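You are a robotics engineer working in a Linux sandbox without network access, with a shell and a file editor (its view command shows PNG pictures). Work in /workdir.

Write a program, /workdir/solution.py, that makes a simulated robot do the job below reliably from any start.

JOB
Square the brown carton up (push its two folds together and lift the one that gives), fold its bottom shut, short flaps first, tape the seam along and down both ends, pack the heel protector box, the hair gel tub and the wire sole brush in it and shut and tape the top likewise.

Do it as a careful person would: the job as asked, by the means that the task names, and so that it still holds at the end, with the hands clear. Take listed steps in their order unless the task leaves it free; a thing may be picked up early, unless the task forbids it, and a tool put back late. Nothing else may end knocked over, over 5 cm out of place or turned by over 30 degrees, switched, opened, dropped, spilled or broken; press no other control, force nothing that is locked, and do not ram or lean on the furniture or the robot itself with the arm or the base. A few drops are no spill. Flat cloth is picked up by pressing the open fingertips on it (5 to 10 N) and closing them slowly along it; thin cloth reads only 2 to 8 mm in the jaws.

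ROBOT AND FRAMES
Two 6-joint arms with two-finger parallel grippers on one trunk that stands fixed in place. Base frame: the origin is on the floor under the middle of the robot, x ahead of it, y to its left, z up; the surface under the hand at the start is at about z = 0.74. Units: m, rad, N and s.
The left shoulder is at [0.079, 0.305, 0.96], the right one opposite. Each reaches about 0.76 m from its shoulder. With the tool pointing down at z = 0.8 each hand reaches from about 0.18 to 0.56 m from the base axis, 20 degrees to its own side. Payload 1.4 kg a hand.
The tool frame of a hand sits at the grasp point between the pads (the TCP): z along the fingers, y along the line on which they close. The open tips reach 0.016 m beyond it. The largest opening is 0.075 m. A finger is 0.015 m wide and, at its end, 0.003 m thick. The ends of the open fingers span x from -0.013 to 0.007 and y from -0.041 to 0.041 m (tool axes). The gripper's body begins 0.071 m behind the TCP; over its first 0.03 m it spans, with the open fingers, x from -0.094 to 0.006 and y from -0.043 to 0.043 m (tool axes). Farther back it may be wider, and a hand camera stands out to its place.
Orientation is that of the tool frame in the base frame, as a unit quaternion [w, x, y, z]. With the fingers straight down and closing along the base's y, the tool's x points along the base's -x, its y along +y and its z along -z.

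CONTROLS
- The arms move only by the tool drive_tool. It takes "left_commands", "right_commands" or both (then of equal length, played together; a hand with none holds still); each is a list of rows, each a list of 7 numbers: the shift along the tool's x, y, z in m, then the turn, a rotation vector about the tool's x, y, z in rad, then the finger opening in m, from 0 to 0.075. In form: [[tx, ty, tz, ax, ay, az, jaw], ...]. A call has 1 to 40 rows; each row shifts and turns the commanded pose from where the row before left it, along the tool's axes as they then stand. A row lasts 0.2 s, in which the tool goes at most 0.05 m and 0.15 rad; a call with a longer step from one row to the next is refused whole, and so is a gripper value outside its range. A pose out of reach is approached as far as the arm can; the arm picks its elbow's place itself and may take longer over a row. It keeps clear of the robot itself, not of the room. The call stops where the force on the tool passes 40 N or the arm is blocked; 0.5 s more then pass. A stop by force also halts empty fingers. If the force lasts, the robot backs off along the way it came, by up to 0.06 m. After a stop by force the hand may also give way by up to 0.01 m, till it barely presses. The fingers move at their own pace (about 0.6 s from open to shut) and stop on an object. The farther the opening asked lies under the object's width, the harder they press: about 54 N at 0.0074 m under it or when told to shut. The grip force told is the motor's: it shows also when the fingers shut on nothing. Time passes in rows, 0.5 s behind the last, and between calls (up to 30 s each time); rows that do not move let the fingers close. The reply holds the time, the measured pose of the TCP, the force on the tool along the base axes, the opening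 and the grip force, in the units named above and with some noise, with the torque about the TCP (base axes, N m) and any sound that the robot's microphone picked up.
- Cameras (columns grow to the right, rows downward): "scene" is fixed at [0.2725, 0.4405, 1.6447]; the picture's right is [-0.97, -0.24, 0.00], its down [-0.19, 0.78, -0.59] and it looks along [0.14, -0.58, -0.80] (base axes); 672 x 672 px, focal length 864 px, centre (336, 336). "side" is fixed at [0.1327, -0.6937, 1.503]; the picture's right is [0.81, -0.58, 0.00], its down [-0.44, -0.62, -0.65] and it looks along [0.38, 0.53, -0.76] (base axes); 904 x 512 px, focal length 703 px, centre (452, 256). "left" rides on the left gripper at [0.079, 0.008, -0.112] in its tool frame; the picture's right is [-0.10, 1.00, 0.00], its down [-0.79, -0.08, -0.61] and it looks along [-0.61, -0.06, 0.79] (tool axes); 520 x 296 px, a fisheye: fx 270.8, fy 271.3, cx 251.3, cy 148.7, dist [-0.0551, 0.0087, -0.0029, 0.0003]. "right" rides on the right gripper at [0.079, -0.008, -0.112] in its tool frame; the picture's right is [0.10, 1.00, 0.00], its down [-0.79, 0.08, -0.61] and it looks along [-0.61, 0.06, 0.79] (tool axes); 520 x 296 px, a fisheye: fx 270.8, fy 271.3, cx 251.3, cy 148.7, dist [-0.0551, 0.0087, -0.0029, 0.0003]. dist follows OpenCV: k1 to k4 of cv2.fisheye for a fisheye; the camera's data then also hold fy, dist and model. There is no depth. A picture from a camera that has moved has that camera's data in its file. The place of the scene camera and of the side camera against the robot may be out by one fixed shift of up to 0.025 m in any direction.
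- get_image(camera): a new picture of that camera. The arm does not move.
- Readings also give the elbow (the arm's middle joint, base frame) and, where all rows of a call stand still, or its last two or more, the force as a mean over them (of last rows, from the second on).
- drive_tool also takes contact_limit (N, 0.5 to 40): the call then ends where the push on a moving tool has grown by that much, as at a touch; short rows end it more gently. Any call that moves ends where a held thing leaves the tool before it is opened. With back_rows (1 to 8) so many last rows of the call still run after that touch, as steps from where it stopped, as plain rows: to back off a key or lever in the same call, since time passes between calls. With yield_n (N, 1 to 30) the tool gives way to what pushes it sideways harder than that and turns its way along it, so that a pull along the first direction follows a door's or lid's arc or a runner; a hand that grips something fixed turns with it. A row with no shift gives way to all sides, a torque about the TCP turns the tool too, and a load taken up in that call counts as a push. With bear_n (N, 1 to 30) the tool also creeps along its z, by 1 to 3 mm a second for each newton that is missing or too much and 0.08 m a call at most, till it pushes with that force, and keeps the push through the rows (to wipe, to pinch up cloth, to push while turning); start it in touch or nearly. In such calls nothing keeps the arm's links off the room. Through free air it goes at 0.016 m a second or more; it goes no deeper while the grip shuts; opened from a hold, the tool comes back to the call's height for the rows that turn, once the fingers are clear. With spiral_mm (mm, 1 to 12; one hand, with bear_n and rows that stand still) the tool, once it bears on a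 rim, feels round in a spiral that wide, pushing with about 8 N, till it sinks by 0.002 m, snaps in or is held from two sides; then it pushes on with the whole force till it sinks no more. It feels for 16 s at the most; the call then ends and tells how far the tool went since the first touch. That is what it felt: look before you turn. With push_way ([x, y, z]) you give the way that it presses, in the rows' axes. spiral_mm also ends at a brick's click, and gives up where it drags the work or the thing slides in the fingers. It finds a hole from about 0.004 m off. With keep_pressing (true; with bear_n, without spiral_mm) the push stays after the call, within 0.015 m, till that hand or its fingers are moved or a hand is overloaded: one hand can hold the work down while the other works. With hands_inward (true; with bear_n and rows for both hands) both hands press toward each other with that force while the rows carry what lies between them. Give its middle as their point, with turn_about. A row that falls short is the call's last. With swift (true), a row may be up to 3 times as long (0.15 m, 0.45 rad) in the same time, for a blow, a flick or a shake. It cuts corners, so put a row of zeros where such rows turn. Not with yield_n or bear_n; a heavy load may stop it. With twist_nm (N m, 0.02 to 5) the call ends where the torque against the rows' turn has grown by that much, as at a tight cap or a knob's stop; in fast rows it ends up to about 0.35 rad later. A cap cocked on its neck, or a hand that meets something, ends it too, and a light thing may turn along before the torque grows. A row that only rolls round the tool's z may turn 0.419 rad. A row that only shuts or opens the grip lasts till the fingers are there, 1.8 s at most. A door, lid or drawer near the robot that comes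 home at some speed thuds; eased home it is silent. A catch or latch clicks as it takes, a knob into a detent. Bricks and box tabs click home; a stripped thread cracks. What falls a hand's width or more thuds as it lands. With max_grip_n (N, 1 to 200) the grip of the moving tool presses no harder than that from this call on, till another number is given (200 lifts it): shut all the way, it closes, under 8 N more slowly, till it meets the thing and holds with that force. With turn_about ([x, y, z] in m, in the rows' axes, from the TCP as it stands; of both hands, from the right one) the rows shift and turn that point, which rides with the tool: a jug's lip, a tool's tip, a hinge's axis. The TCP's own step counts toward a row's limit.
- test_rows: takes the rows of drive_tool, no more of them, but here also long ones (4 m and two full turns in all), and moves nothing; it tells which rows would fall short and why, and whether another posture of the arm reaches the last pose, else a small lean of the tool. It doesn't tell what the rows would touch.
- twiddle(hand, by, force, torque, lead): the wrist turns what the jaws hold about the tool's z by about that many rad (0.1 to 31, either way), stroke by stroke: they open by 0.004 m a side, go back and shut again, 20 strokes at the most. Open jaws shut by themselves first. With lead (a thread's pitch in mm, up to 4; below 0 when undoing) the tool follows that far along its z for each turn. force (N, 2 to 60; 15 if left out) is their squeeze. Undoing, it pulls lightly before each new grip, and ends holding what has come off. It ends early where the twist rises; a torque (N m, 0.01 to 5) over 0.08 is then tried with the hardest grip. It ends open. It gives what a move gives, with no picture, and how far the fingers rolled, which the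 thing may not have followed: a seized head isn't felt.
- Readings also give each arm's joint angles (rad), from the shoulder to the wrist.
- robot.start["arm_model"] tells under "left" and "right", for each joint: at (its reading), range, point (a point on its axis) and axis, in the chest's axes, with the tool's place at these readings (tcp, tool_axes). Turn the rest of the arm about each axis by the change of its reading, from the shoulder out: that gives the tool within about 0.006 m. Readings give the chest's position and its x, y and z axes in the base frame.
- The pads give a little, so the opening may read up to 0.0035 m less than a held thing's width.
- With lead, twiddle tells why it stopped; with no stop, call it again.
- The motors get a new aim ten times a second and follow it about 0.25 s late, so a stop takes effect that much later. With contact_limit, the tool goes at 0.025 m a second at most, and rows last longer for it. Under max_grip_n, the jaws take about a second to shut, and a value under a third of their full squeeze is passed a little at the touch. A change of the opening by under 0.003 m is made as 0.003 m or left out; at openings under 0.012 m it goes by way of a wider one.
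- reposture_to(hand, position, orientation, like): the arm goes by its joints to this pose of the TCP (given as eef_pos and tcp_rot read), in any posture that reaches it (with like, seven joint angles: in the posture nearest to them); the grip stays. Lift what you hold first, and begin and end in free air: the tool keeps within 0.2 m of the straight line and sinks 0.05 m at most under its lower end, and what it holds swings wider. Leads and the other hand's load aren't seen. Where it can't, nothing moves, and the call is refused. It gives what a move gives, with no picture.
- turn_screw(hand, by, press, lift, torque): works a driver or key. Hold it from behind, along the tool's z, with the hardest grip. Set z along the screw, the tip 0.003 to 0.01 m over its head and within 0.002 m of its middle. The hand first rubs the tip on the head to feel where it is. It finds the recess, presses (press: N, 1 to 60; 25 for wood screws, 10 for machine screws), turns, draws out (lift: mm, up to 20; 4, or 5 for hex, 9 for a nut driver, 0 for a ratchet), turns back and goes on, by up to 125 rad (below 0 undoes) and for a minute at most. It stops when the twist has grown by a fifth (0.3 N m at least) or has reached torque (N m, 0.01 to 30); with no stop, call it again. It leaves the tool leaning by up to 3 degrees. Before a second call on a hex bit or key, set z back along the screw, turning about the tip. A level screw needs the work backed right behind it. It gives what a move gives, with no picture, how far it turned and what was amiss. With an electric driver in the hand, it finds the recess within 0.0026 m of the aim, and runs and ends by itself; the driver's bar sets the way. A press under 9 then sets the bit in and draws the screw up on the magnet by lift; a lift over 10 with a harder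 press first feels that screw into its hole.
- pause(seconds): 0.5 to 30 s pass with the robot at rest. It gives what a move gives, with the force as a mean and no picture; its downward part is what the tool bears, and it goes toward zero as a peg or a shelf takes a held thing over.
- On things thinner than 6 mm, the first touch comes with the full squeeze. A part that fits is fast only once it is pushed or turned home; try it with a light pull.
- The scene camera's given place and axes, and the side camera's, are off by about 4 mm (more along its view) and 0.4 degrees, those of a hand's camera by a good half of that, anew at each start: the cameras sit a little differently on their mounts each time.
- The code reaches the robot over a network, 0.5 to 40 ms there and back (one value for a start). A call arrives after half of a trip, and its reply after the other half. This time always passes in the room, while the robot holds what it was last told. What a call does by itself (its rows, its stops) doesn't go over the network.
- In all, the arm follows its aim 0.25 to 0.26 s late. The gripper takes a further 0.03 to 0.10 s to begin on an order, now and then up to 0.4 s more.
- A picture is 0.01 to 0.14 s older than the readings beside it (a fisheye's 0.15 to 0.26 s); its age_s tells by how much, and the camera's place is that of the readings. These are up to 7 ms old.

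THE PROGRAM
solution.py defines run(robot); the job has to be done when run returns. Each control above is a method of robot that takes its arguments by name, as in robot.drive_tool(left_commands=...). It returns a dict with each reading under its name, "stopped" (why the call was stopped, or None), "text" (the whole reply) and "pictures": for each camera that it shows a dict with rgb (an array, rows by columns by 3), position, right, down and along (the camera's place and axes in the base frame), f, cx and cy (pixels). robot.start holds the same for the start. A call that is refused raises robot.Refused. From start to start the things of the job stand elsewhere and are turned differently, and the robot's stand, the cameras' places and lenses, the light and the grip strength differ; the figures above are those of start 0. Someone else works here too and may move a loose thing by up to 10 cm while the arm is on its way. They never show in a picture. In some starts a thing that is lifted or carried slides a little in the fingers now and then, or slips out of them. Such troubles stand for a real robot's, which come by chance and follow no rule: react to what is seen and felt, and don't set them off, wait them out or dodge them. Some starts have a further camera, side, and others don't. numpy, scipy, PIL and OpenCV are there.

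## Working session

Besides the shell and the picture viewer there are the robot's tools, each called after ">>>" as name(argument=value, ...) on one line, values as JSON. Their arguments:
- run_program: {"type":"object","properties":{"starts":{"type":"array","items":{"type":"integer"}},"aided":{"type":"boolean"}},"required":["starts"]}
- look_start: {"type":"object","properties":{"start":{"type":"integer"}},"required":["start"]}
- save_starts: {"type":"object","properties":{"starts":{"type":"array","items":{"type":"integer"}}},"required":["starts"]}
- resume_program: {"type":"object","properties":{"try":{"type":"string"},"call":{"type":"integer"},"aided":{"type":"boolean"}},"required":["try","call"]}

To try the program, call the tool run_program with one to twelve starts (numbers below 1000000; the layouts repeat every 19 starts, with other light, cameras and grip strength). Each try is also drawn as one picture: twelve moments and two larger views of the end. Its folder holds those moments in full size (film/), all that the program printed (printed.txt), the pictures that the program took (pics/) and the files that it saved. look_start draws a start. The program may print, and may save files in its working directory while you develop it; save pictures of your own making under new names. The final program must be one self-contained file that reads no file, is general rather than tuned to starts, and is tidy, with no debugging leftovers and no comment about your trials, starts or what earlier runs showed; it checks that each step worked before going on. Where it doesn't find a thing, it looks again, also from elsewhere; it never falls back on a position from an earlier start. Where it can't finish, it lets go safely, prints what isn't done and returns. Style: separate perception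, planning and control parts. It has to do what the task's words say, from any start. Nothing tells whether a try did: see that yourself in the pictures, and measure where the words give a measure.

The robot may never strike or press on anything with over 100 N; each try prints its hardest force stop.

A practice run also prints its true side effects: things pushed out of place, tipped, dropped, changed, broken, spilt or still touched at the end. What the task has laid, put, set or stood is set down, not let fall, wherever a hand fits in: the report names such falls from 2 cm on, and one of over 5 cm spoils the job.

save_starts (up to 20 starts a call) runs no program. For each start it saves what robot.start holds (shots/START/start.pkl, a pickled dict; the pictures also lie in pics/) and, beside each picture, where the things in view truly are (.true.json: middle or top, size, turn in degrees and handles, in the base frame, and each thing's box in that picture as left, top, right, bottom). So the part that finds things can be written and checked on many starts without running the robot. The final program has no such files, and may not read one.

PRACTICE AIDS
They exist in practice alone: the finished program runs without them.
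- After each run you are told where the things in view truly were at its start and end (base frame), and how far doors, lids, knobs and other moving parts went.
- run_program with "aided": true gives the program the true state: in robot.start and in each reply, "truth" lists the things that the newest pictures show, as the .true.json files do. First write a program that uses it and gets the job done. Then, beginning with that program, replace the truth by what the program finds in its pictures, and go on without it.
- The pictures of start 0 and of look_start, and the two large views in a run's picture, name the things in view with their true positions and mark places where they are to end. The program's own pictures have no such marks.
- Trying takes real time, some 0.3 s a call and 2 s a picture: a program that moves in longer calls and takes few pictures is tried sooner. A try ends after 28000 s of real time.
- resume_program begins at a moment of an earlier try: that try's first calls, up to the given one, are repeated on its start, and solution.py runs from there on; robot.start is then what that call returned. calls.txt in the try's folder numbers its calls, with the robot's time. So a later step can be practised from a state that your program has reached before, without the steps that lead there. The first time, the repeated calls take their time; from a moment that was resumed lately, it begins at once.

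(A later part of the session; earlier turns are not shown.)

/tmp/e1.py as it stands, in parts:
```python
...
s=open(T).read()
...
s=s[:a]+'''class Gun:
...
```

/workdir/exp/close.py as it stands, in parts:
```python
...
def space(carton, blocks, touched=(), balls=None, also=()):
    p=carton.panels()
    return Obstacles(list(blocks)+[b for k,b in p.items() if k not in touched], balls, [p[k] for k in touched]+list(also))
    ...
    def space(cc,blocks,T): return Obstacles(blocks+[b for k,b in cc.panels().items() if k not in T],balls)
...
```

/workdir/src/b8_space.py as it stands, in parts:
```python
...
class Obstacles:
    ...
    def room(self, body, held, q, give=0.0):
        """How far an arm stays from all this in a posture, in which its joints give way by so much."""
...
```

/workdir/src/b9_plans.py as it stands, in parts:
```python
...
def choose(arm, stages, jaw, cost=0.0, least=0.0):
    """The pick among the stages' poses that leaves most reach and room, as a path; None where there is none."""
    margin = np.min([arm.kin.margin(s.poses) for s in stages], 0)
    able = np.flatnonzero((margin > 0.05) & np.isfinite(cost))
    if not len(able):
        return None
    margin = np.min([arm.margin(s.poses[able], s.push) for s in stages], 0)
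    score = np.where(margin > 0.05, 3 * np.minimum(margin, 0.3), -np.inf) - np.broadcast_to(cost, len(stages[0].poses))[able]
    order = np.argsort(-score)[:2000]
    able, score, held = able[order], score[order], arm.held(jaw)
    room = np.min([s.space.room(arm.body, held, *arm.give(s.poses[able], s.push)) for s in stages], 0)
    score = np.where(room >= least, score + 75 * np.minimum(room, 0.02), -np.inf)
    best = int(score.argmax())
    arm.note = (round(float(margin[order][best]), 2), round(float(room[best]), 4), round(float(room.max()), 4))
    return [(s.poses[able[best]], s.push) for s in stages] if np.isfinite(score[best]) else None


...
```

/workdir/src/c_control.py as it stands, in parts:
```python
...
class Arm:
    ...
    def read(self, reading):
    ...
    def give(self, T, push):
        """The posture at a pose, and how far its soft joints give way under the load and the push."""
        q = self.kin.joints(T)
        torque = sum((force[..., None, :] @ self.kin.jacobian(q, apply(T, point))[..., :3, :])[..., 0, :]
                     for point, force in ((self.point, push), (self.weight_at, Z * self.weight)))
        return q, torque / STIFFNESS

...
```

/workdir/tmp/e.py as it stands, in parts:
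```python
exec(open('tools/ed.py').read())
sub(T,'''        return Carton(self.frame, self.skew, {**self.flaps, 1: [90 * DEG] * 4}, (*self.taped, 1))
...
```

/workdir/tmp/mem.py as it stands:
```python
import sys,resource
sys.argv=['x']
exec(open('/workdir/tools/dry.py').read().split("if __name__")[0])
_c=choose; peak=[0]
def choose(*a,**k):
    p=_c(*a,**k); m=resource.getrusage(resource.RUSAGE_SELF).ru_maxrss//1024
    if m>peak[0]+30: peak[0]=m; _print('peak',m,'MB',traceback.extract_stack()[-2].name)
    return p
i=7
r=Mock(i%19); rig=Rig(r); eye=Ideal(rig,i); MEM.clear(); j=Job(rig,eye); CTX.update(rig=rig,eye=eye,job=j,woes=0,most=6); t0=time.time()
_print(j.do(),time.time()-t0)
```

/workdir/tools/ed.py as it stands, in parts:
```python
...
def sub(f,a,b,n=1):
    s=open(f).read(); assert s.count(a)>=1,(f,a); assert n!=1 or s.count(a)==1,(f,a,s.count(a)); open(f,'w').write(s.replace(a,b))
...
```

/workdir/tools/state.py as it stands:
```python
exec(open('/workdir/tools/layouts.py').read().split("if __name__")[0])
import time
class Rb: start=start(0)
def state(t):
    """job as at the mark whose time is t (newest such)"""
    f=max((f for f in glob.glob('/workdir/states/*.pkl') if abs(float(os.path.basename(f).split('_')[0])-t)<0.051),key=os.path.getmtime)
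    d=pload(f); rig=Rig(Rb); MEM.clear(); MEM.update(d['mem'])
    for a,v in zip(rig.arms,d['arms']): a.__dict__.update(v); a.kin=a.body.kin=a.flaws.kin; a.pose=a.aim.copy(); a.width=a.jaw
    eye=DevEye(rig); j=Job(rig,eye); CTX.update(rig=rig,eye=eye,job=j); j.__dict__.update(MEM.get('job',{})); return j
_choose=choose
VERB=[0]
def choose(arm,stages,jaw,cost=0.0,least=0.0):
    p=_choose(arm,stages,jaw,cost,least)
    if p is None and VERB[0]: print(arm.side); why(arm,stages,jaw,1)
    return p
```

```bash
cd /workdir && python3 - <<'E'
exec(open('tools/ed.py').read())
sub(P,'''    room = np.min([s.space.room(arm.body, held, *arm.give(s.poses[able], s.push)) for s in stages], 0)
''','''    room = np.concatenate([np.min([s.space.room(arm.body, held, *arm.give(s.poses[batch], s.push)) for s in stages], 0)
                           for batch in np.array_split(able, 1 + len(able) // 100)])
''')
E
cat tools/ed.py; python3 -u tmp/mem.py 2>&1 | tail -12; sed -n 36,50p runs/106_start44/dev.txt | cut -c1-260; sed -n 400,614p src/b9_plans.py
```

```text
import re
def sub(f,a,b,n=1):
    s=open(f).read(); assert s.count(a)>=1,(f,a); assert n!=1 or s.count(a)==1,(f,a,s.count(a)); open(f,'w').write(s.replace(a,b))
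def cut(f,start,end,new):
    """replace from the text `start` up to (not including) the text `end`"""
    s=open(f).read(); assert s.count(start)==1,(f,start,s.count(start)); i=s.index(start); j=s.index(end,i+1) if end else len(s); open(f,'w').write(s[:i]+new+s[j:])
H='src/d0_hands.py'; C,P,S,T,EYE,SP='src/c_control.py','src/b9_plans.py','src/d1_steps.py','src/b1_things.py','src/b4_eye.py','src/b8_space.py'
peak 103 MB plan_lookout
peak 138 MB plan_slide
peak 175 MB plan_steady
[relay heel][relay wire][] 19.775901317596436
<t443.5 c394> Done: shutting and taping the bottom
nudge left (3, 0.074, np.float64(0.06)) c(474 -193 854) yaw-69 z(-0 -1 100) sk0 +(90 90 90 90) -(0 1 1 1)
[nudged] c(465 -179 854) yaw-69 z(0 0 -100) sk0 +(0 1 0 0)
<t465.1 c411> clasp c(440 -220 809) yaw-100 z(98 -17 -0) sk-0 +(90 90 90 90) -(1 1 -0 0) (0.36, 0.0229, 0.023) (0.17, 0.0197, 0.0203)
[tipped] c(369 -206 809) yaw-100 z(-99 17 0) sk0 +(0 1 0 1)
<t498.1 c439> place (470 -220 -55)
nudge left (2, 0.01329, np.float64(0.015)) c(365 -221 809) yaw-102 z(-98 20 -0) sk-0 +(-0 0 0 2) -(90 90 90 90)
[nudged] c(368 -216 809) yaw-101 z(-98 19 0) sk0 +(0 1 0 1)
<t516.7 c453> nudge left (2, -0.01329, np.float64(0.015)) c(364 -230 809) yaw-99 z(-99 15 -0) sk-0 +(0 -0 -0 4) -(90 90 90 90)
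[nudged] c(366 -226 808) yaw-100 z(-98 18 0) sk0 +(0 1 0 1)
<t532.0 c467> A step did not work: no hand can push the carton on
   @t532.0 turn_over>carry>nudge>first_plan no hand can push the carton on
[again] c(366 -226 809) yaw-100 z(-98 18 0) sk0 +(0 1 0 1)
<t543.0 c478> A step did not work: no hand can push the carton on
   @t543.0 turn_over>carry>nudge>first_plan no hand can push the carton on
                      for pitch in np.arange(-50, 51, 5) * DEG for lean in np.arange(5, 26, 5) * DEG])
    aside, turns = each(np.arange(-0.02, 0.031, 0.01), turns)
    inward = -turns[:, :, 1] * np.sign(turns[:, :, 1] @ out)[:, None]

    def stage(angle, point, finger, claim):
        state = carton.folded({side: angle})
        poses = pose(point + np.outer(aside, f) - inward * finger - turns @ TIP, turns)
        return Stage(poses, around(blocks, state, [(side, 1)], claim))

    angles = np.linspace(min(carton.flaps[1][side], 90 * DEG), 90 * DEG, 6)
    stages = [stage(a, apply(carton.flap(side, 1, a), (0, Carton.CARD + off, 0.05)), CREASE_JAW / 2 + 0.004, early)
              for a, off in zip([angles[0], *angles], [0.016] + [0] * 6)]
    for angle, depth in ((110, 0.025), (130, 0.046), (130, -0.08)):
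        stages.append(stage(angle * DEG, apply(wall, (0, -0.011, Carton.HINGE[0] - depth)), 0.0, late))
    stages.insert(0, Stage(shifted(stages[0].poses, Z * 0.03 + out * 0.01), stages[0].space))
    return choose(arm, stages, CREASE_JAW, 10 * np.abs(aside) + 2 * np.abs(inward[:, 2] - 0.25), least)


def plan_roomy_brace(left, right, carton, goal, blocks):
    """Paths for bracing the sleeve at a place that leave the left hand room to crease its flap."""
    braced = carton.sheared(goal, 0).folded({LEFT: -8 * DEG, RIGHT: BRACING})
    for least, slant in ((0.002, 0.8), (0.002, 0.87), (-0.005, 0.8), (-0.005, 0.87)):
        brace = plan_brace(left, right, carton, goal, blocks, slant)
        if brace and plan_crease(left, braced, LEFT, blocks, *(right.claim([stage], 0.004) for stage in brace[right][8:10]), least):
            return brace
    return None


def plan_tuck(arm, carton, blocks, early, late):
    """A path for a fingertip that folds the right flap in and keeps it down while the near flap is turned over it.

    The claims of the other arm are given for the time before and the time after the short flap is down.
    """
    aside, turns = each((0.015, 0.025), TURNS[TURNS[:, 2, 2] < -0.6])

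    def stage(angle, off, near, claim):
        state = carton.folded({RIGHT: angle, NEAR: near})
        flap = state.flap(RIGHT, 1)
        share = np.clip(angle / (80 * DEG), 0, 1)
        point = apply(flap, (0, Carton.CARD + off, 0.047)) + np.outer(share * aside, carton.frame[:3, 1])
        return Stage(touching(point, flap[:3, 1], turns), around(blocks, state, [(RIGHT, 1)], claim))

    angles = np.linspace(min(carton.flaps[1][RIGHT], 80 * DEG), 102 * DEG, 7)
    stages = [stage(a, off, 0, early) for a, off in zip([angles[0], *angles], [0.018] + [0] * 7)]
    stages += [stage(angles[-1], 0, near * DEG, late) for near in (45, 80)]
    stages.append(Stage(shifted(stages[-1].poses, Z * 0.08), stages[-1].space))
    stages.insert(0, Stage(shifted(stages[0].poses, Z * 0.03 + carton.frame[:3, 0] * 0.01), stages[0].space))
    facing = -turns[:, :, 2] @ carton.flap(RIGHT, 1, angles[0])[:3, 1]
    return choose(arm, stages, SHUT, np.where(facing > 0.05, 1 + turns[:, 2, 2], np.inf), -0.002)


CLAMPING = [(0.075, OPEN), (0.035, OPEN), (0.025, 0.058), (0.014, 0.038), (0.005, 0.027), (-0.002, 0.027)]  # height, opening


def plan_clamp(arm, carton, blocks):
    """A path for open fingers that come down on both long flaps and draw together as these shut."""
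    u, f = carton.frame[:3, 0], carton.frame[:3, 1]
    turns = turns_about(f)
    shut = around(blocks, carton.folded(dict.fromkeys(range(4), 90 * DEG)), ALL)
    seam = apply(carton.frame, (-0.06, 0, Carton.HINGE[1] + Carton.CARD))
    stages = [Stage(touching(seam + Z * height, Z, turns), shut) for height, _ in CLAMPING]
    stages.append(Stage(stages[-1].poses, shut, -Z * 14))
    path = choose(arm, stages, 0.06, 2 * np.abs(turns[:, :, 2] @ u - 0.65))
    return path and path[:-1]


# =============================================================================
# Planning: taping
# =============================================================================

_END, _TOP = Carton.LENGTH / 2 + Carton.CARD + Gun.RADIUS, Carton.HINGE[1] + Carton.CARD + Gun.RADIUS
# The roller's x and z on the carton, the gun's tilt in degrees, and its push along x and downward.
# The tape tears where it spans more than about 0.05 m without being pressed on.
STICKING = [(_END + 0.03, 0, 0, 0, 0), (_END, 0, 0, 0, 0), *((_END - 0.005, z, 0, -5, 0) for z in (0, 0.016))]
UP_AND_ON = [*((_END - 0.005, z, 0, -5, 0) for z in (0.032, 0.044)), (_END - 0.005, _TOP - 0.005, 0, -2, 0),
             (0.082, _TOP + 0.001, 7, 0, 0), (0.076, _TOP, 9, 0, 6), *((x, _TOP, 12, 0, 8) for x in (0.065, 0.04, 0.01))]
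ALONG = [(x, _TOP, tilt, 0, 8) for x, tilt in ((-0.015, 22), (-0.04, 33), (-0.06, 44), (-0.08, 55))]
OVER = [(-0.097, _TOP, 58, 0, 5), (-0.115, _TOP - 0.002, 60, 0, 1), (-_END - 0.01, 0.04, 62, 0, 0), (-_END - 0.006, 0.024, 62, 0, 0)]
DOWN = [(-_END, z, 62, 5, 0) for z in (0.024, 0.014, 0.005)]
CUTTING = [(-_END, 0.005, tilt, 2, 0) for tilt in (52, 44, 36, 28, 20)]


def plan_taping(carton, hold, moments):
    """The path of the hand for some moments of the taping; hold is the gun's frame in the hand's."""
    u = carton.frame[:3, 0]
    path = []
    for x, z, tilt, along, down in moments:
        turn = rot(np.cross(u, Z) * tilt * DEG) @ np.column_stack([-Z, u, np.cross(u, Z)])
        path.append((pose(apply(carton.frame, (x, 0, z)) - turn @ Gun.ROLLER, turn) @ inverse(hold), u * along - Z * down))
    return path


def can_tape(arm, carton, hold):
    """Whether the hand reaches all of the way."""
    return min(arm.margin(*stage) for stage in plan_taping(carton, hold, STICKING + UP_AND_ON + ALONG + OVER + DOWN + CUTTING[:-1])) > 0.03


def plan_steady(arm, carton, blocks, claim):
    """A path for a fingertip that presses the shut carton on the table, beside the tape."""
    spot, turns = each([(x, y, Carton.HINGE[1] + Carton.CARD) for x in (-0.03, 0, 0.03, 0.06) for y in (0, 0.035)], TURNS[::2])
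    space = around(blocks, carton, ALL, claim)
    stages = [Stage(touching(apply(carton.frame, spot) + Z * h, Z, turns), space, -Z * push) for h, push in ((0.03, 0), (0, 0), (0, 13))]
    return choose(arm, stages, SHUT, 1.5 * (1 + turns[:, 2, 2]), 0.004)


SHUTTING_PLACES = vec(0.44, -0.21, -56 * DEG), vec(0.47, -0.22, -55 * DEG)  # x, y and yaw for the bottom and for the top


def can_shut(left, right, carton, blocks):
    """Whether the hands can do all that has to be done at the open end of the carton where it stands."""
    creased = carton.folded({LEFT: 85 * DEG})
    if not (can_tape(right, carton, inverse(Gun.TAPING[0])) and plan_clamp(left, carton, blocks)
            and plan_roll(left, creased.folded({NEAR: SPRUNG}), FAR, blocks)):
        return False
    roll = plan_roll(left, creased, NEAR, blocks)
    return bool(roll and plan_tuck(right, creased, blocks, left.claim(roll[2:3], 0.004), left.claim(roll[3:], 0.016))
                and all(plan_stow(right, carton, good) for good in GOODS if carton.taped)
                and plan_roomy_brace(left, right, carton, carton.frame, blocks))


def shutting_place(left, right, sealed, blocks, tried):
    """The place nearest to the best one, apart from those tried, where the carton can be shut once so many of its ends are sealed."""
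    carton, best = Carton(np.eye(4)), SHUTTING_PLACES[sealed]
    carton = carton.with_tape().flipped() if sealed else carton

    def away(place, others):
        return min((np.linalg.norm((place - other) * (1, 1, 0.2)) for other in others), default=1.0)

    places = [best + (x, y, yaw * DEG) for x in (0, 0.015, -0.015, 0.03) for y in (0, -0.02, 0.02) for yaw in (0, 5, -5)]
    places = sorted(places, key=lambda place: (away(place, tried) < 0.022, away(place, [best])))
    return next((place for place in places if can_shut(left, right, carton.standing(*place), blocks)), places[0])


# =============================================================================
# Planning: taking things and setting them down
# =============================================================================

STOWING_TILT = 12
TABLE_EDGE = 0.33  # nearer to the robot than this there may be no table


def taking(grips, space):
    """The stages in which a thing is taken at one of the tool poses and lifted."""
    return [Stage(T, space) for T in (grips @ pose(-Z * 0.07), grips, shifted(grips, Z * 0.04))]


def plan_transfer(arm, grips, start, goal, space, jaw, cost=0.0):
    """The stages of taking a thing by one of the grips, followed by those of the same grip at the goal."""
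    return choose(arm, taking(start @ grips, space) + taking(goal @ grips, space), jaw, cost, 0.002)


def good_grips(point, tilts, leans=(0,)):
    """Grips across a good at a point, with the hand's camera toward its +x and raised by the tilts (degrees)."""
    turns = np.array([rot(X * lean * DEG) @ hand(math.pi) @ rot(Y * tilt * DEG) for tilt in tilts for lean in leans])
    return pose(point - turns @ TIP, turns)


def plan_stow(arm, carton, good):
    """A path that lowers a good to its slot in the carton.

    The hand only just fits between the short flaps: tilted, with its camera over the one that is nearer to the slot.
    """
    yaws, end = np.arange(-8, 9, 2) * DEG, np.sign(good.slot[0])
    floor = Carton.CARD - Carton.HINGE[1] + good.grip[2]
    space = around([], carton, [(side, -1) for side in range(4)])
    entering = [((0.05 * end, y, floor + height), lean * DEG) for y, height, lean in ((0.004, 0.19, 16), (0.008, 0.135, 10), (0.005, 0.09, 4))]
    moments = entering + [((*good.slot, floor + height), good.lean) for height in (0.045, 0.03, 0.018, 0.008, 0)]
    stages = [Stage(carton.frame @ pose(place, rot(X * lean) @ rot(np.outer(yaws + math.pi * (end < 0), Z)))
                    @ good_grips(np.zeros(3), [STOWING_TILT]), space) for place, lean in moments]
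    return choose(arm, stages, good.size[1], 8 * np.abs(yaws), -0.02)


def fetching_grips(good):
    """The grips by which a good can be stowed, and what speaks against each."""
    grips = good_grips(good.grip, STOWING_TILT + np.array([-6, 0, 6]), (-12, -6, 0, 6, 12))
    cost = 5 * np.abs(grips[:, 2, 0] - math.sin(STOWING_TILT * DEG)) + 5 * np.abs(grips[:, 2, 1])
    return (good.alike[:, None] @ grips).reshape(-1, 4, 4), np.tile(cost, len(good.alike))


def plan_fetch(arm, good, frame, space):
    grips, cost = fetching_grips(good)
    return choose(arm, taking(frame @ grips, space), good.jaw, cost, 0.002)


def free_places(good, frame, board, blocks):
    """Where a good may be set down, on the board or beside it, the nearest to a frame first."""
    spots = [frame[:2, 3], *((x, y) for x in np.arange(0.27, 0.56, 0.02) for y in np.arange(-0.5, 0.2, 0.02))]
    places = np.array([pose((*spot, TABLE), rot(Z * yaw)) for spot in sorted(spots, key=partial(math.dist, frame[:2, 3]))
                       for yaw in np.arange(0, 180, 20) * DEG])
    outline = np.array([(x, y, 0.004, 0) for x in (-0.5, -0.25, 0, 0.25, 0.5) for y in (-0.5, 0.5)]) * (*good.size[:2], 1, 1)
    on_board = (np.abs(placed(inverse(board.frame) @ places, outline)[..., :2]) < board.half[:2] - 0.003).all((1, 2))
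    places[on_board, 2, 3] += 2 * board.half[2]
    clear = [Obstacles(these).distances(placed(places, outline)).min((1, 2)) for these in (blocks, [board])]
    edge = min(TABLE_EDGE, board.frame[0, 3] - np.abs(board.frame[0, :3]) @ board.half) if board.frame[2, 3] > 0.5 else TABLE_EDGE
    return places[(clear[0] > 0.022) & (on_board | (clear[1] > 0.012) & (places[:, 0, 3] > edge + 0.035))]


def plan_relay(giver, taker, good, frame, board, blocks, carton):
    """A transfer by which one hand puts a good down where the other can take it for stowing."""
    places = free_places(good, frame, board, [*blocks, *carton.panels().values()])
    places = np.concatenate([places, places @ pose(R=rot(Z * math.pi))], 1).reshape(-1, 4, 4)
    space = around(blocks, carton, floors=[board])
    grips, cost = fetching_grips(good)
    poses = places[:, None] @ grips[cost < 0.01][::max(1, len(good.alike) // 2)]
    margin = np.min([taker.kin.margin(stage.poses) for stage in taking(poses, space)], 0)
    able = margin > 0.15
    margin[able] *= space.room(taker.body, taker.held(good.jaw), taker.kin.joints(poses[able])) > 0.004
    best = np.flatnonzero(margin.max(1) > 0.15)[:900:3]
    places = places[best]
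    price = 3 * np.linalg.norm(places[:, :3, 3] - frame[:3, 3], axis=1) - 3 * np.minimum(margin[best].max(1), 0.4)
    grips = (good.alike[::max(1, len(good.alike) // 8), None] @ good_grips(good.grip * Z, range(-40, 41, 10), range(-30, 31, 10))).reshape(-1, 4, 4)
    grips = grips[np.min([giver.kin.margin(stage.poses) for stage in taking(frame @ grips, space)], 0) > 0.05]
    which, grips = each(range(len(places)), grips)
    which = which.astype(int)
    cost = 2 + 2 * grips[:, 2, 2] + 3 * np.abs(grips[:, 2, 1]) + price[which]
```

View /workdir/runs/106_start44/film.png

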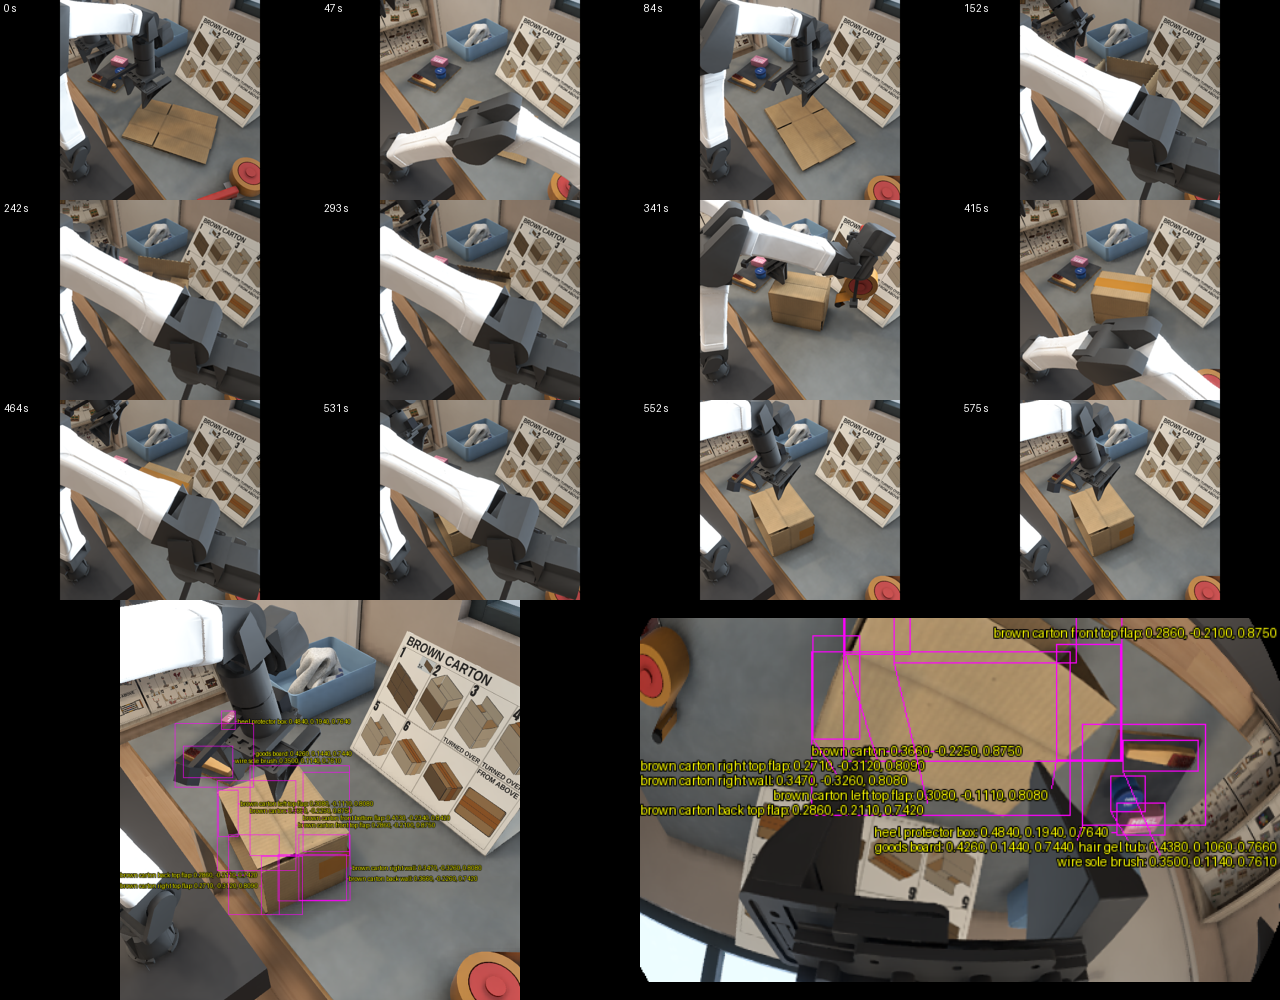

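```bash
cd /workdir && cat tools/seg.py | head -30; python3 tools/seg.py 106_start44 465 497 r carton | cut -c1-220; grep -h "tipped" runs/10[0-6]_*/dev.txt | cut -c1-90
```

```text
"""seg.py RUN t0 t1 side [thing]: hand, lag, force and a thing's truth call by call"""
exec(open('/workdir/tools/state.py').read())
import sys
run,t0,t1,side=sys.argv[1],float(sys.argv[2]),float(sys.argv[3]),{'l':'left','r':'right'}[sys.argv[4][0]]
for l in load_log('runs/'+run):
    if t0<=l['t']<=t1:
        r=l[side]; s=''
        for n,t in l['truth'].items():
            if len(sys.argv)>5 and sys.argv[5] in n and not n.startswith('brown'): s=f"{I(t['centre'],1000)} y{t['yaw']:.0f} t{t.get('tilt')}"
        if len(sys.argv)>5 and sys.argv[5]=='carton' and true_carton(l['truth']): s=cs(true_carton(l['truth']))
        extra=[x for x in r['text'].split('\n') if x.strip() and not x.startswith(('time_s','left_','right_','chest','left joints allow','right joints allow')) and 'stops so far' not in x]
        print(l['t'],I(apply(r['pose'],TIP),1000),'z'+I(r['pose'][:3,2],100),'lag'+I(apply(r['aim'],TIP)-apply(r['pose'],TIP),1000),'F'+I(r['F']),r['w'],s.replace('-0 ','0 '),' '.join(extra)[:60])
467.9 (438 -292 870) z(28 94 -22) lag(3 -1 1) F(-2 -1 -1) 0.0748 c(465 -179 854) yaw-69 z(0 0 -100) sk0 +(0 1 0 0) -(90 90 90 90) 
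471.4 (438 -292 870) z(27 94 -22) lag(3 -1 2) F(-0 2 -1) 0.0748 c(465 -179 854) yaw-69 z(0 0 -100) sk0 +(0 1 0 0) -(90 90 90 90) 
472.2 (441 -293 872) z(28 94 -22) lag(-0 -1 -0) F(-4 3 -0) 0.0748 c(465 -179 854) yaw-69 z(0 0 -100) sk0 +(0 1 0 0) -(90 90 90 90) 
474.9 (432 -274 870) z(27 94 -21) lag(2 -3 1) F(2 -6 -1) 0.075 c(465 -178 854) yaw-69 z(1 0 -100) sk0 +(0 1 0 1) -(0 90 0 0) 
475.8 (431 -273 885) z(27 94 -21) lag(4 -4 4) F(2 -6 -2) 0.075 c(465 -177 867) yaw-70 z(0 -1 -100) sk0 +(0 1 0 1) -(0 90 0 0) 
477.4 (414 -272 909) z(30 91 -29) lag(2 -8 2) F(1 -6 -2) 0.075 c(453 -180 879) yaw-75 z(-22 -4 -97) sk0 +(0 1 0 1) -(0 90 0 0) 
478.7 (397 -275 928) z(31 87 -38) lag(3 -7 -2) F(1 -6 -1) 0.075 c(405 -190 856) yaw-82 z(-99 -13 -10) sk0 +(0 1 0 1) -(0 90 0 0) 
480.0 (386 -278 941) z(30 83 -46) lag(1 -6 -4) F(2 -9 -0) 0.075 c(388 -195 866) yaw-89 z(-100 -3 8) sk0 +(0 1 0 1) -(0 90 0 0) 
481.3 (377 -280 941) z(27 79 -55) lag(-1 -5 -1) F(-1 -6 -1) 0.075 c(371 -199 868) yaw-94 z(-96 6 27) sk0 +(0 1 0 1) -(0 90 0 0) 
482.6 (369 -285 939) z(22 75 -63) lag(-1 -3 -2) F(-6 -3 -2) 0.075 c(364 -206 860) yaw-100 z(-94 17 28) sk0 +(0 1 0 1) -(0 90 0 0) 
483.6 (369 -285 918) z(23 74 -63) lag(-2 -3 -3) F(2 -9 0) 0.075 c(365 -206 840) yaw-100 z(-95 17 27) sk0 +(0 1 0 1) -(0 90 0 0) 
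484.8 (390 -288 907) z(22 75 -63) lag(-1 -4 -2) F(-7 -3 -1) 0.075 c(387 -210 827) yaw-100 z(-95 17 26) sk0 +(0 1 0 1) -(0 90 0 0) 
485.9 (409 -293 896) z(23 75 -63) lag(1 -3 -7) F(-4 -5 2) 0.075 c(405 -213 820) yaw-101 z(-94 18 30) sk0 +(0 1 0 1) -(0 90 0 0) 
487.0 (429 -296 875) z(22 74 -63) lag(1 -3 -5) F(-8 -4 1) 0.075 c(420 -215 823) yaw-101 z(-87 16 47) sk0 +(0 1 0 1) -(0 90 0 0) 
488.5 (428 -315 877) z(22 74 -64) lag(-1 -2 -3) F(-2 1 -1) 0.0748 c(369 -206 809) yaw-100 z(-99 17 -0) sk0 +(0 1 0 1) -(0 90 0 0) 
491.7 (429 -315 877) z(22 74 -64) lag(-2 -2 -3) F(-2 0 1) 0.0748 c(369 -206 809) yaw-100 z(-99 17 -0) sk0 +(0 1 0 1) -(0 90 0 0) 
494.1 (366 -236 974) z(23 5 -97) lag(-1 -0 2) F(4 0 2) 0.0748 c(369 -206 809) yaw-100 z(-99 17 -0) sk0 +(0 1 0 1) -(0 90 0 0) 
[tipped] c(419 -221 808) yaw-101 z(98 -19 0) sk0 +(0 90 90 90)
[tipped] c(422 -223 808) yaw-101 z(98 -19 0) sk0 +(90 90 90 90)
[tipped] c(421 -217 808) yaw-100 z(-99 17 0) sk-1 +(0 0 0 1)
[tipped] c(420 -219 808) yaw-101 z(98 -19 0) sk1 +(0 90 90 90)
[tipped] c(415 -218 808) yaw-100 z(-99 17 0) sk0 +(0 0 1 1)
[tipped] c(438 -221 809) yaw-99 z(99 -16 0) sk1 +(90 90 0 90)
[tipped] c(442 -221 808) yaw-100 z(99 -17 0) sk0 +(0 90 90 90)
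[tipped] c(440 -220 808) yaw-102 z(-98 21 0) sk0 +(0 1 0 1)
[tipped] c(440 -220 808) yaw-100 z(98 -18 0) sk0 +(0 90 0 90)
[tipped] c(441 -219 808) yaw-100 z(-98 17 0) sk0 +(0 1 0 0)
[tipped] c(437 -219 808) yaw-101 z(-98 18 0) sk0 +(0 1 0 1)
[tipped] c(414 -221 808) yaw-100 z(-98 18 0) sk0 +(0 1 1 0)
[tipped] c(441 -218 808) yaw-101 z(-98 18 0) sk0 +(0 1 0 0)
[tipped] c(440 -221 809) yaw-100 z(-99 17 0) sk-1 +(0 1 0 0)
[tipped] c(369 -206 809) yaw-100 z(-99 17 0) sk0 +(0 1 0 1)
[tipped] c(435 -220 808) yaw-100 z(-99 17 0) sk0 +(0 1 0 0)
```

```bash
cd /workdir && cat src/b1_things.py
```

```text
TABLE = 0.74
RIGHT, FAR, LEFT, NEAR = range(4)
SPRUNG = 38 * DEG  # where a long flap rests once it has been folded
FULL_GRIP = 200
PLAIN, CARD, TAPE, RED, PINK, BLUE, WOOD, BRISTLE, SLATE = range(9)  # paints


class Block:
    """A box, or the upright drum inside of it."""

    def __init__(self, frame, size, paint=PLAIN, drum=False):
        self.frame, self.half, self.paint, self.drum = frame, np.asarray(size, float) / 2, paint, drum

    def moved(self, motion):
        return Block(motion @ self.frame, 2 * self.half, self.paint, self.drum)


class Thing:
    """A rigid thing at a place. Its kind has painted parts and, round these, a hull of plain blocks."""

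    def __init__(self, kind, frame):
        self.kind, self.frame = kind, frame

    def moved(self, frame):
        return Thing(self.kind, frame)

    def nudged(self, change):
        return self.moved(nudged(self.frame, change))

    def blocks(self):
        return [part.moved(self.frame) for part in self.kind.parts]

    def hull(self):
        return [part.moved(self.frame) for part in self.kind.hull]


TABLE_TOP = Block(pose((0.73, 0, TABLE - 0.05)), (1.0, 2.4, 0.1))
BACKGROUND = Block(pose((0.95, 0, TABLE)), (0.4, 2.4, 0.54))  # the back of the table is left to the other things on it
TRUNK = [Block(pose((-0.115, 0, 0.58)), (0.6, 1.0, 0.6)), Block(pose((-0.1, 0, 1.2)), (0.2, 0.08, 1.0))]


class Carton:
    """The carton: origin in its middle, x along the long walls, z from the bottom to the top.

    Sides 0 to 3 face +x, +y, -x and -y. The ends are -1 (bottom) and 1 (top). The skew is how far the short walls
    are from square, a flap's angle counts inward from the plane of its wall, and taped lists the ends that are so.
    """

    LENGTH, WIDTH, CARD, FLAP = 0.2, 0.13, 0.0036, 0.066
    HINGE = (0.0443, 0.0482)  # from the middle to the flaps of a short and of a long wall

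    def __init__(self, frame, skew=0.0, flaps=None, taped=()):
        self.frame, self.skew, self.taped = frame, skew, tuple(taped)
        self.flaps = {end: np.zeros(4) if flaps is None else np.array(flaps[end], float) for end in (-1, 1)}

    def moved(self, frame):
        return Carton(frame, self.skew, self.flaps, self.taped)

    def nudged(self, change):
        """The carton with its near wall moved by six numbers, its skew changed by the next and its flaps by the rest."""
        other = Carton(np.eye(4), self.skew + change[6], {-1: self.flaps[-1] + change[7:11], 1: self.flaps[1] + change[11:]}, self.taped)
        return other.moved(nudged(self.wall(NEAR), change) @ inverse(other.wall(NEAR)))

    def folded(self, angles):
        """The same carton with some of the flaps at its +z end, by side, at other angles."""
        other = self.moved(self.frame)
        for side, angle in angles.items():
            other.flaps[1][side] = angle
        return other

    def sheared(self, frame, skew):
        """The same carton at another place and, unless tape keeps it square, at another skew."""
        return Carton(frame, self.skew if self.taped else skew, self.flaps, self.taped)

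    def with_tape(self):
        """The same carton with its +z end shut and taped."""
        return Carton(self.frame, self.skew, {**self.flaps, 1: [90 * DEG] * 4}, {*self.taped, 1})

    def without_tape(self):
        """The same carton with the long flaps of its +z end sprung up."""
        return Carton(self.frame, self.skew, self.flaps, set(self.taped) - {1}).folded(dict.fromkeys((NEAR, FAR), SPRUNG))

    def way_of_tape(self):
        """Frames on the seam of the +z end and down both end walls: x along the tape, z outward."""
        top, end = self.HINGE[1] + self.CARD, self.LENGTH / 2 + self.CARD
        return [self.frame @ pose((x, 0, top)) for x in (-0.078, 0, 0.078)] + [
            self.frame @ pose((end * sign, 0, top - 0.026), rot(Y * sign * 90 * DEG)) for sign in (-1, 1)]

    @classmethod
    def lying(cls, x, y, yaw, skew=0.0):
        """The carton on its near wall, whose middle is at x and y, with the +z end to the right of its x."""
        turn = rot(Z * yaw) @ rot(X * math.pi / 2)
        middle = vec(math.sin(skew), math.cos(skew), 0) * cls.WIDTH / 2 + Y * cls.CARD
        return cls(pose(vec(x, y, TABLE) + turn @ middle, turn), skew)

    def standing(self, x, y, yaw):
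        """The same carton stood on its -z end."""
        return self.moved(pose((x, y, TABLE + self.HINGE[1] + (self.CARD if -1 in self.taped else self.FLAP)), rot(Z * yaw)))

    @property
    def shut(self):
        """Whether all flaps of the +z end are down."""
        return self.flaps[1].min() > 72 * DEG

    @property
    def height(self):
        """How far its lowest corner is over the table, leaving out the flaps of a carton that is about to lie on a wall."""
        bearing = [panel for (_, end), panel in self.panels().items() if abs(self.frame[2, 2]) > 0.2 or not end]
        return min(panel.frame[2, 3] - np.abs(panel.frame[2, :3]) @ panel.half for panel in bearing) - TABLE

    def holds(self, point):
        return bool((np.abs(apply(inverse(self.frame), point)) < (self.LENGTH / 2, self.WIDTH / 2, self.HINGE[1] + 0.01)).all())

    def settled(self):
        """The same carton at rest on the table, on the wall or the end that faces down."""
        down = min([self.wall(side)[:3, 1] for side in range(4)] + [self.frame[:3, 2], -self.frame[:3, 2]], key=lambda way: way[2])
        level = self.moved(turn_about(self.frame[:3, 3], np.cross(down, -Z) / np.sinc(math.acos(min(1.0, -down[2])) / math.pi)) @ self.frame)
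        return level.moved(shifted(level.frame, -Z * level.height))

    def ways_to_rest(self):
        """The carton on each of its faces and, unless an end is taped, also lying less square."""
        ways = [self.moved(pose(self.frame[:3, 3], rot(turn * 90 * DEG))).settled() for turn in (0 * X, X, 2 * X, -X, Y, -Y)]
        if not self.taped:
            ways += [Carton.lying(*self.frame[:2, 3], 0, skew * DEG) for skew in (30, 60, 88)]
        return ways

    @property
    def upright(self):
        return abs(self.frame[2, 2]) > 0.7

    @property
    def flat(self):
        return self.skew > 75 * DEG

    def flipped(self):
        """The same carton with the names of its two ends exchanged."""
        flaps = {end: self.flaps[-end][[RIGHT, NEAR, LEFT, FAR]] for end in (-1, 1)}
        return Carton(self.frame @ pose(R=rot(X * math.pi)), -self.skew, flaps, [-end for end in self.taped])

    def reversed(self):
        """The same carton with the names of its opposite sides exchanged."""
        return Carton(self.frame @ pose(R=rot(Z * math.pi)), self.skew, {end: np.roll(self.flaps[end], 2) for end in (-1, 1)}, self.taped)

    def on_near_wall(self):
        """The same lying carton with its sides so named that it lies on the near one. An open sleeve leans toward its +x."""
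        carton = self.flipped() if self.skew < 0 and not self.taped else self
        return carton.reversed() if carton.frame[2, 1] < 0 else carton

    def facing(self, yaw):
        """The same standing carton with its sides so named that its x is nearest to a yaw."""
        return self.reversed() if math.cos(yaw_of(self.frame) - yaw) < 0 else self

    def named_like(self, other):
        """The same carton with its ends and sides named as those of another that face the same ways, if both stand."""
        if not (self.upright and other.upright):
            return self
        return (self.flipped() if self.frame[2, 2] * other.frame[2, 2] < 0 else self).facing(yaw_of(other.frame))

    @property
    def foot(self):
        """Of a lying carton: x, y and yaw of the wall that it lies on."""
        return (*self.wall(NEAR)[:2, 3], yaw_of(self.frame))

    def span(self, side):
        return self.LENGTH if side % 2 else self.WIDTH

    def wall(self, side, end=1):
        """A wall's frame: origin in the middle of its inner face, y outward, z toward that end."""
        sin, cos = math.sin(self.skew), math.cos(self.skew)
        sign = 1 if side < 2 else -1
        x, y, out_x, out_y = sign * (vec(sin * self.WIDTH / 2, cos * self.WIDTH / 2, 0, 1) if side % 2 else vec(self.LENGTH / 2, 0, cos, -sin))
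        return self.frame @ vec([end * out_y, out_x, 0, x], [-end * out_x, out_y, 0, y], [0, 0, end, 0], [0, 0, 0, 1])

    def flap(self, side, end, angle=None):
        """A flap's frame: origin in the middle of its hinge, y outward, z toward its free edge."""
        angle = self.flaps[end][side] if angle is None else angle
        sin, cos = math.sin(angle), math.cos(angle)
        return self.wall(side, end) @ vec([1, 0, 0, 0], [0, cos, -sin, 0], [0, sin, cos, self.HINGE[side % 2]], [0, 0, 0, 1])

    def panels(self):
        """The walls (side, 0) and the flaps (side, end) as blocks."""
        out = {}
        for side in range(4):
            out[side, 0] = Block(self.wall(side) @ pose(Y * self.CARD / 2),
                                 (self.span(side), self.CARD, 2 * self.HINGE[side % 2]), CARD)
            for end in (-1, 1):
                out[side, end] = Block(self.flap(side, end) @ pose((0, self.CARD / 2, self.FLAP / 2)),
                                       (self.span(side) - 0.005, self.CARD, self.FLAP), CARD)
        return out

    def blocks(self):
        """The panels, and over each taped seam a patch of card that hides it."""
        return [*self.panels().values(), *(Block(self.frame @ pose(Z * end * (self.HINGE[1] + self.CARD)), (self.LENGTH, 0.07, 0.002), CARD)
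                                           for end in self.taped)]


class Gun:
    """The tape gun as it lies on its side: origin in its middle, x to its nose, z up. It tapes toward its -y."""

    name, level, fallen = "gun", TABLE + 0.029, False
    jaw, girth, squeeze, weight, heavy_at = 0.075, 0.022, FULL_GRIP, 3.6, vec(0.015, 0, 0)
    ROLLER, RADIUS = vec(0.1415, -0.0505, 0), 0.012
    balls = np.array([(x, -0.0177, 0, 0.015) for x in (-0.145, -0.12, -0.095, -0.07)]
                     + [(0.034 + 0.032 * math.cos(a), 0.008 + 0.032 * math.sin(a), 0, 0.029) for a in np.arange(8) * math.pi / 4]
                     + [(0.1, -0.035, 0, 0.028), (0.135, -0.045, 0, 0.026), (-0.02, -0.01, -0.007, 0.022)])
    parts = [Block(pose((-0.0905, -0.0177, 0)), (0.127, 0.022, 0.032), RED), Block(pose(ROLLER), (0.023, 0.023, 0.05), PLAIN, True),
             Block(pose((0.034, 0.008, 0)), (0.11, 0.11, 0.048), TAPE, True), Block(pose((0.034, 0.008, 0.001)), (0.076, 0.076, 0.048), RED, True),
             Block(pose((0.105, -0.0075, 0), rot(Z * -65 * DEG)), (0.09, 0.001, 0.048), TAPE)]
    hull = [Block(pose((-0.09, -0.0177, -0.007)), (0.13, 0.024, 0.044)), Block(pose((0.034, 0.008, 0)), (0.11, 0.11, 0.058)),
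            Block(pose((0.11, -0.035, 0)), (0.09, 0.056, 0.058))]
    # The hand can take it in the first ways where it lies, but can tape with it only in the last.
    CARRYING = np.array([pose((-0.062, -0.0177, 0), rot(X * lean * DEG) @ hand(0, pitch * DEG))
                         for pitch in (-16, -8, 0, 10, 20, 30) for lean in (0, -7, 7, -14, 14)])
    TAPING = pose([(-0.048, -0.0177, -0.002)], rot(-Y * 15 * DEG) @ hand(math.pi))


class Board:
    """What the goods lie on."""

    name, level, fallen = "board", TABLE, False
    parts = hull = [Block(pose(Z * 0.004), (0.17, 0.22, 0.008), SLATE)]


class Good:
    """A thing to be packed: origin in the middle of its underside, x along its length.

    The fingertips take it at grip. In the carton they set it down at slot, with the hand leaning so far to the near side.
    """

    level, squeeze, weight, heavy_at = TABLE + 0.004, 12, 0.5, vec(0, 0, 0.01)

    def __init__(self, name, size, grip, slot, lean, parts, fallen=False):
        self.name, self.size, self.grip, self.slot, self.lean = name, vec(*size), vec(*grip), vec(*slot), lean
        self.parts, self.hull, self.fallen = parts, [Block(pose(Z * size[2] / 2), size)], fallen
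        ways = 24 if math.isclose(size[0], size[1]) else 2
        self.alike = pose(R=rot(np.outer(np.arange(ways) * 2 * math.pi / ways, Z)))  # turns that leave its outline the same
        self.girth, self.jaw = size[1], min(0.075, size[1] + 0.026)
        reach = (size[0] - size[1]) / 2
        self.balls = np.array([(x, 0, size[2] / 2, 0.6 * max(size[1:])) for x in np.linspace(-reach, reach, 5)])

    def rolled(self, degrees):
        """The same good after a fall, in which it has rolled about its length. Where it is taller, it is gripped farther from its middle."""
        turn = rot(X * degrees * DEG)
        size = np.abs(turn) @ self.size
        motion = pose(Z * size[2] / 2, turn) @ pose(-Z * self.size[2] / 2)
        grip = self.grip * (size[2] / self.size[2], 1, 1)
        return Good(self.name, size, grip, self.slot, self.lean, [part.moved(motion) for part in self.parts], True)


# Nothing tall may lie at the left end of the carton, where a flap is bent far in.
BOX = Good("heel protector box", (0.075, 0.05, 0.032), (0.012, 0, 0.018), (-0.028, -0.017), -1 * DEG,
           [Block(pose(Z * 0.016), (0.075, 0.05, 0.032), PINK)])
TUB = Good("hair gel tub", (0.054, 0.054, 0.037), (0, 0, 0.022), (0.062, -0.017), -2 * DEG,
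           [Block(pose(Z * 0.0305), (0.054, 0.054, 0.012), BLUE, True), Block(pose(Z * 0.0125), (0.047, 0.047, 0.025), BLUE, True)])
BRUSH = Good("wire sole brush", (0.14, 0.03, 0.026), (0.02, 0, 0.003), (0.035, 0.037), 18 * DEG,
             [Block(pose((0.033, 0, 0.007)), (0.074, 0.029, 0.014), WOOD), Block(pose((0.04, 0, 0.015)), (0.052, 0.025, 0.01), BRISTLE),
              *(Block(pose((-0.036, 0.0045 * s, 0.007), rot(Z * 5.5 * DEG * s)), (0.067, 0.0135, 0.014), WOOD) for s in (1, -1))])
GOODS = (BOX, TUB, BRUSH)
FALLEN = {good.name: [good.rolled(degrees) for degrees in ways] for good, ways in zip(GOODS, ((0, 90), (0, 90, 180), (0, 90, 180, 270)))}
```

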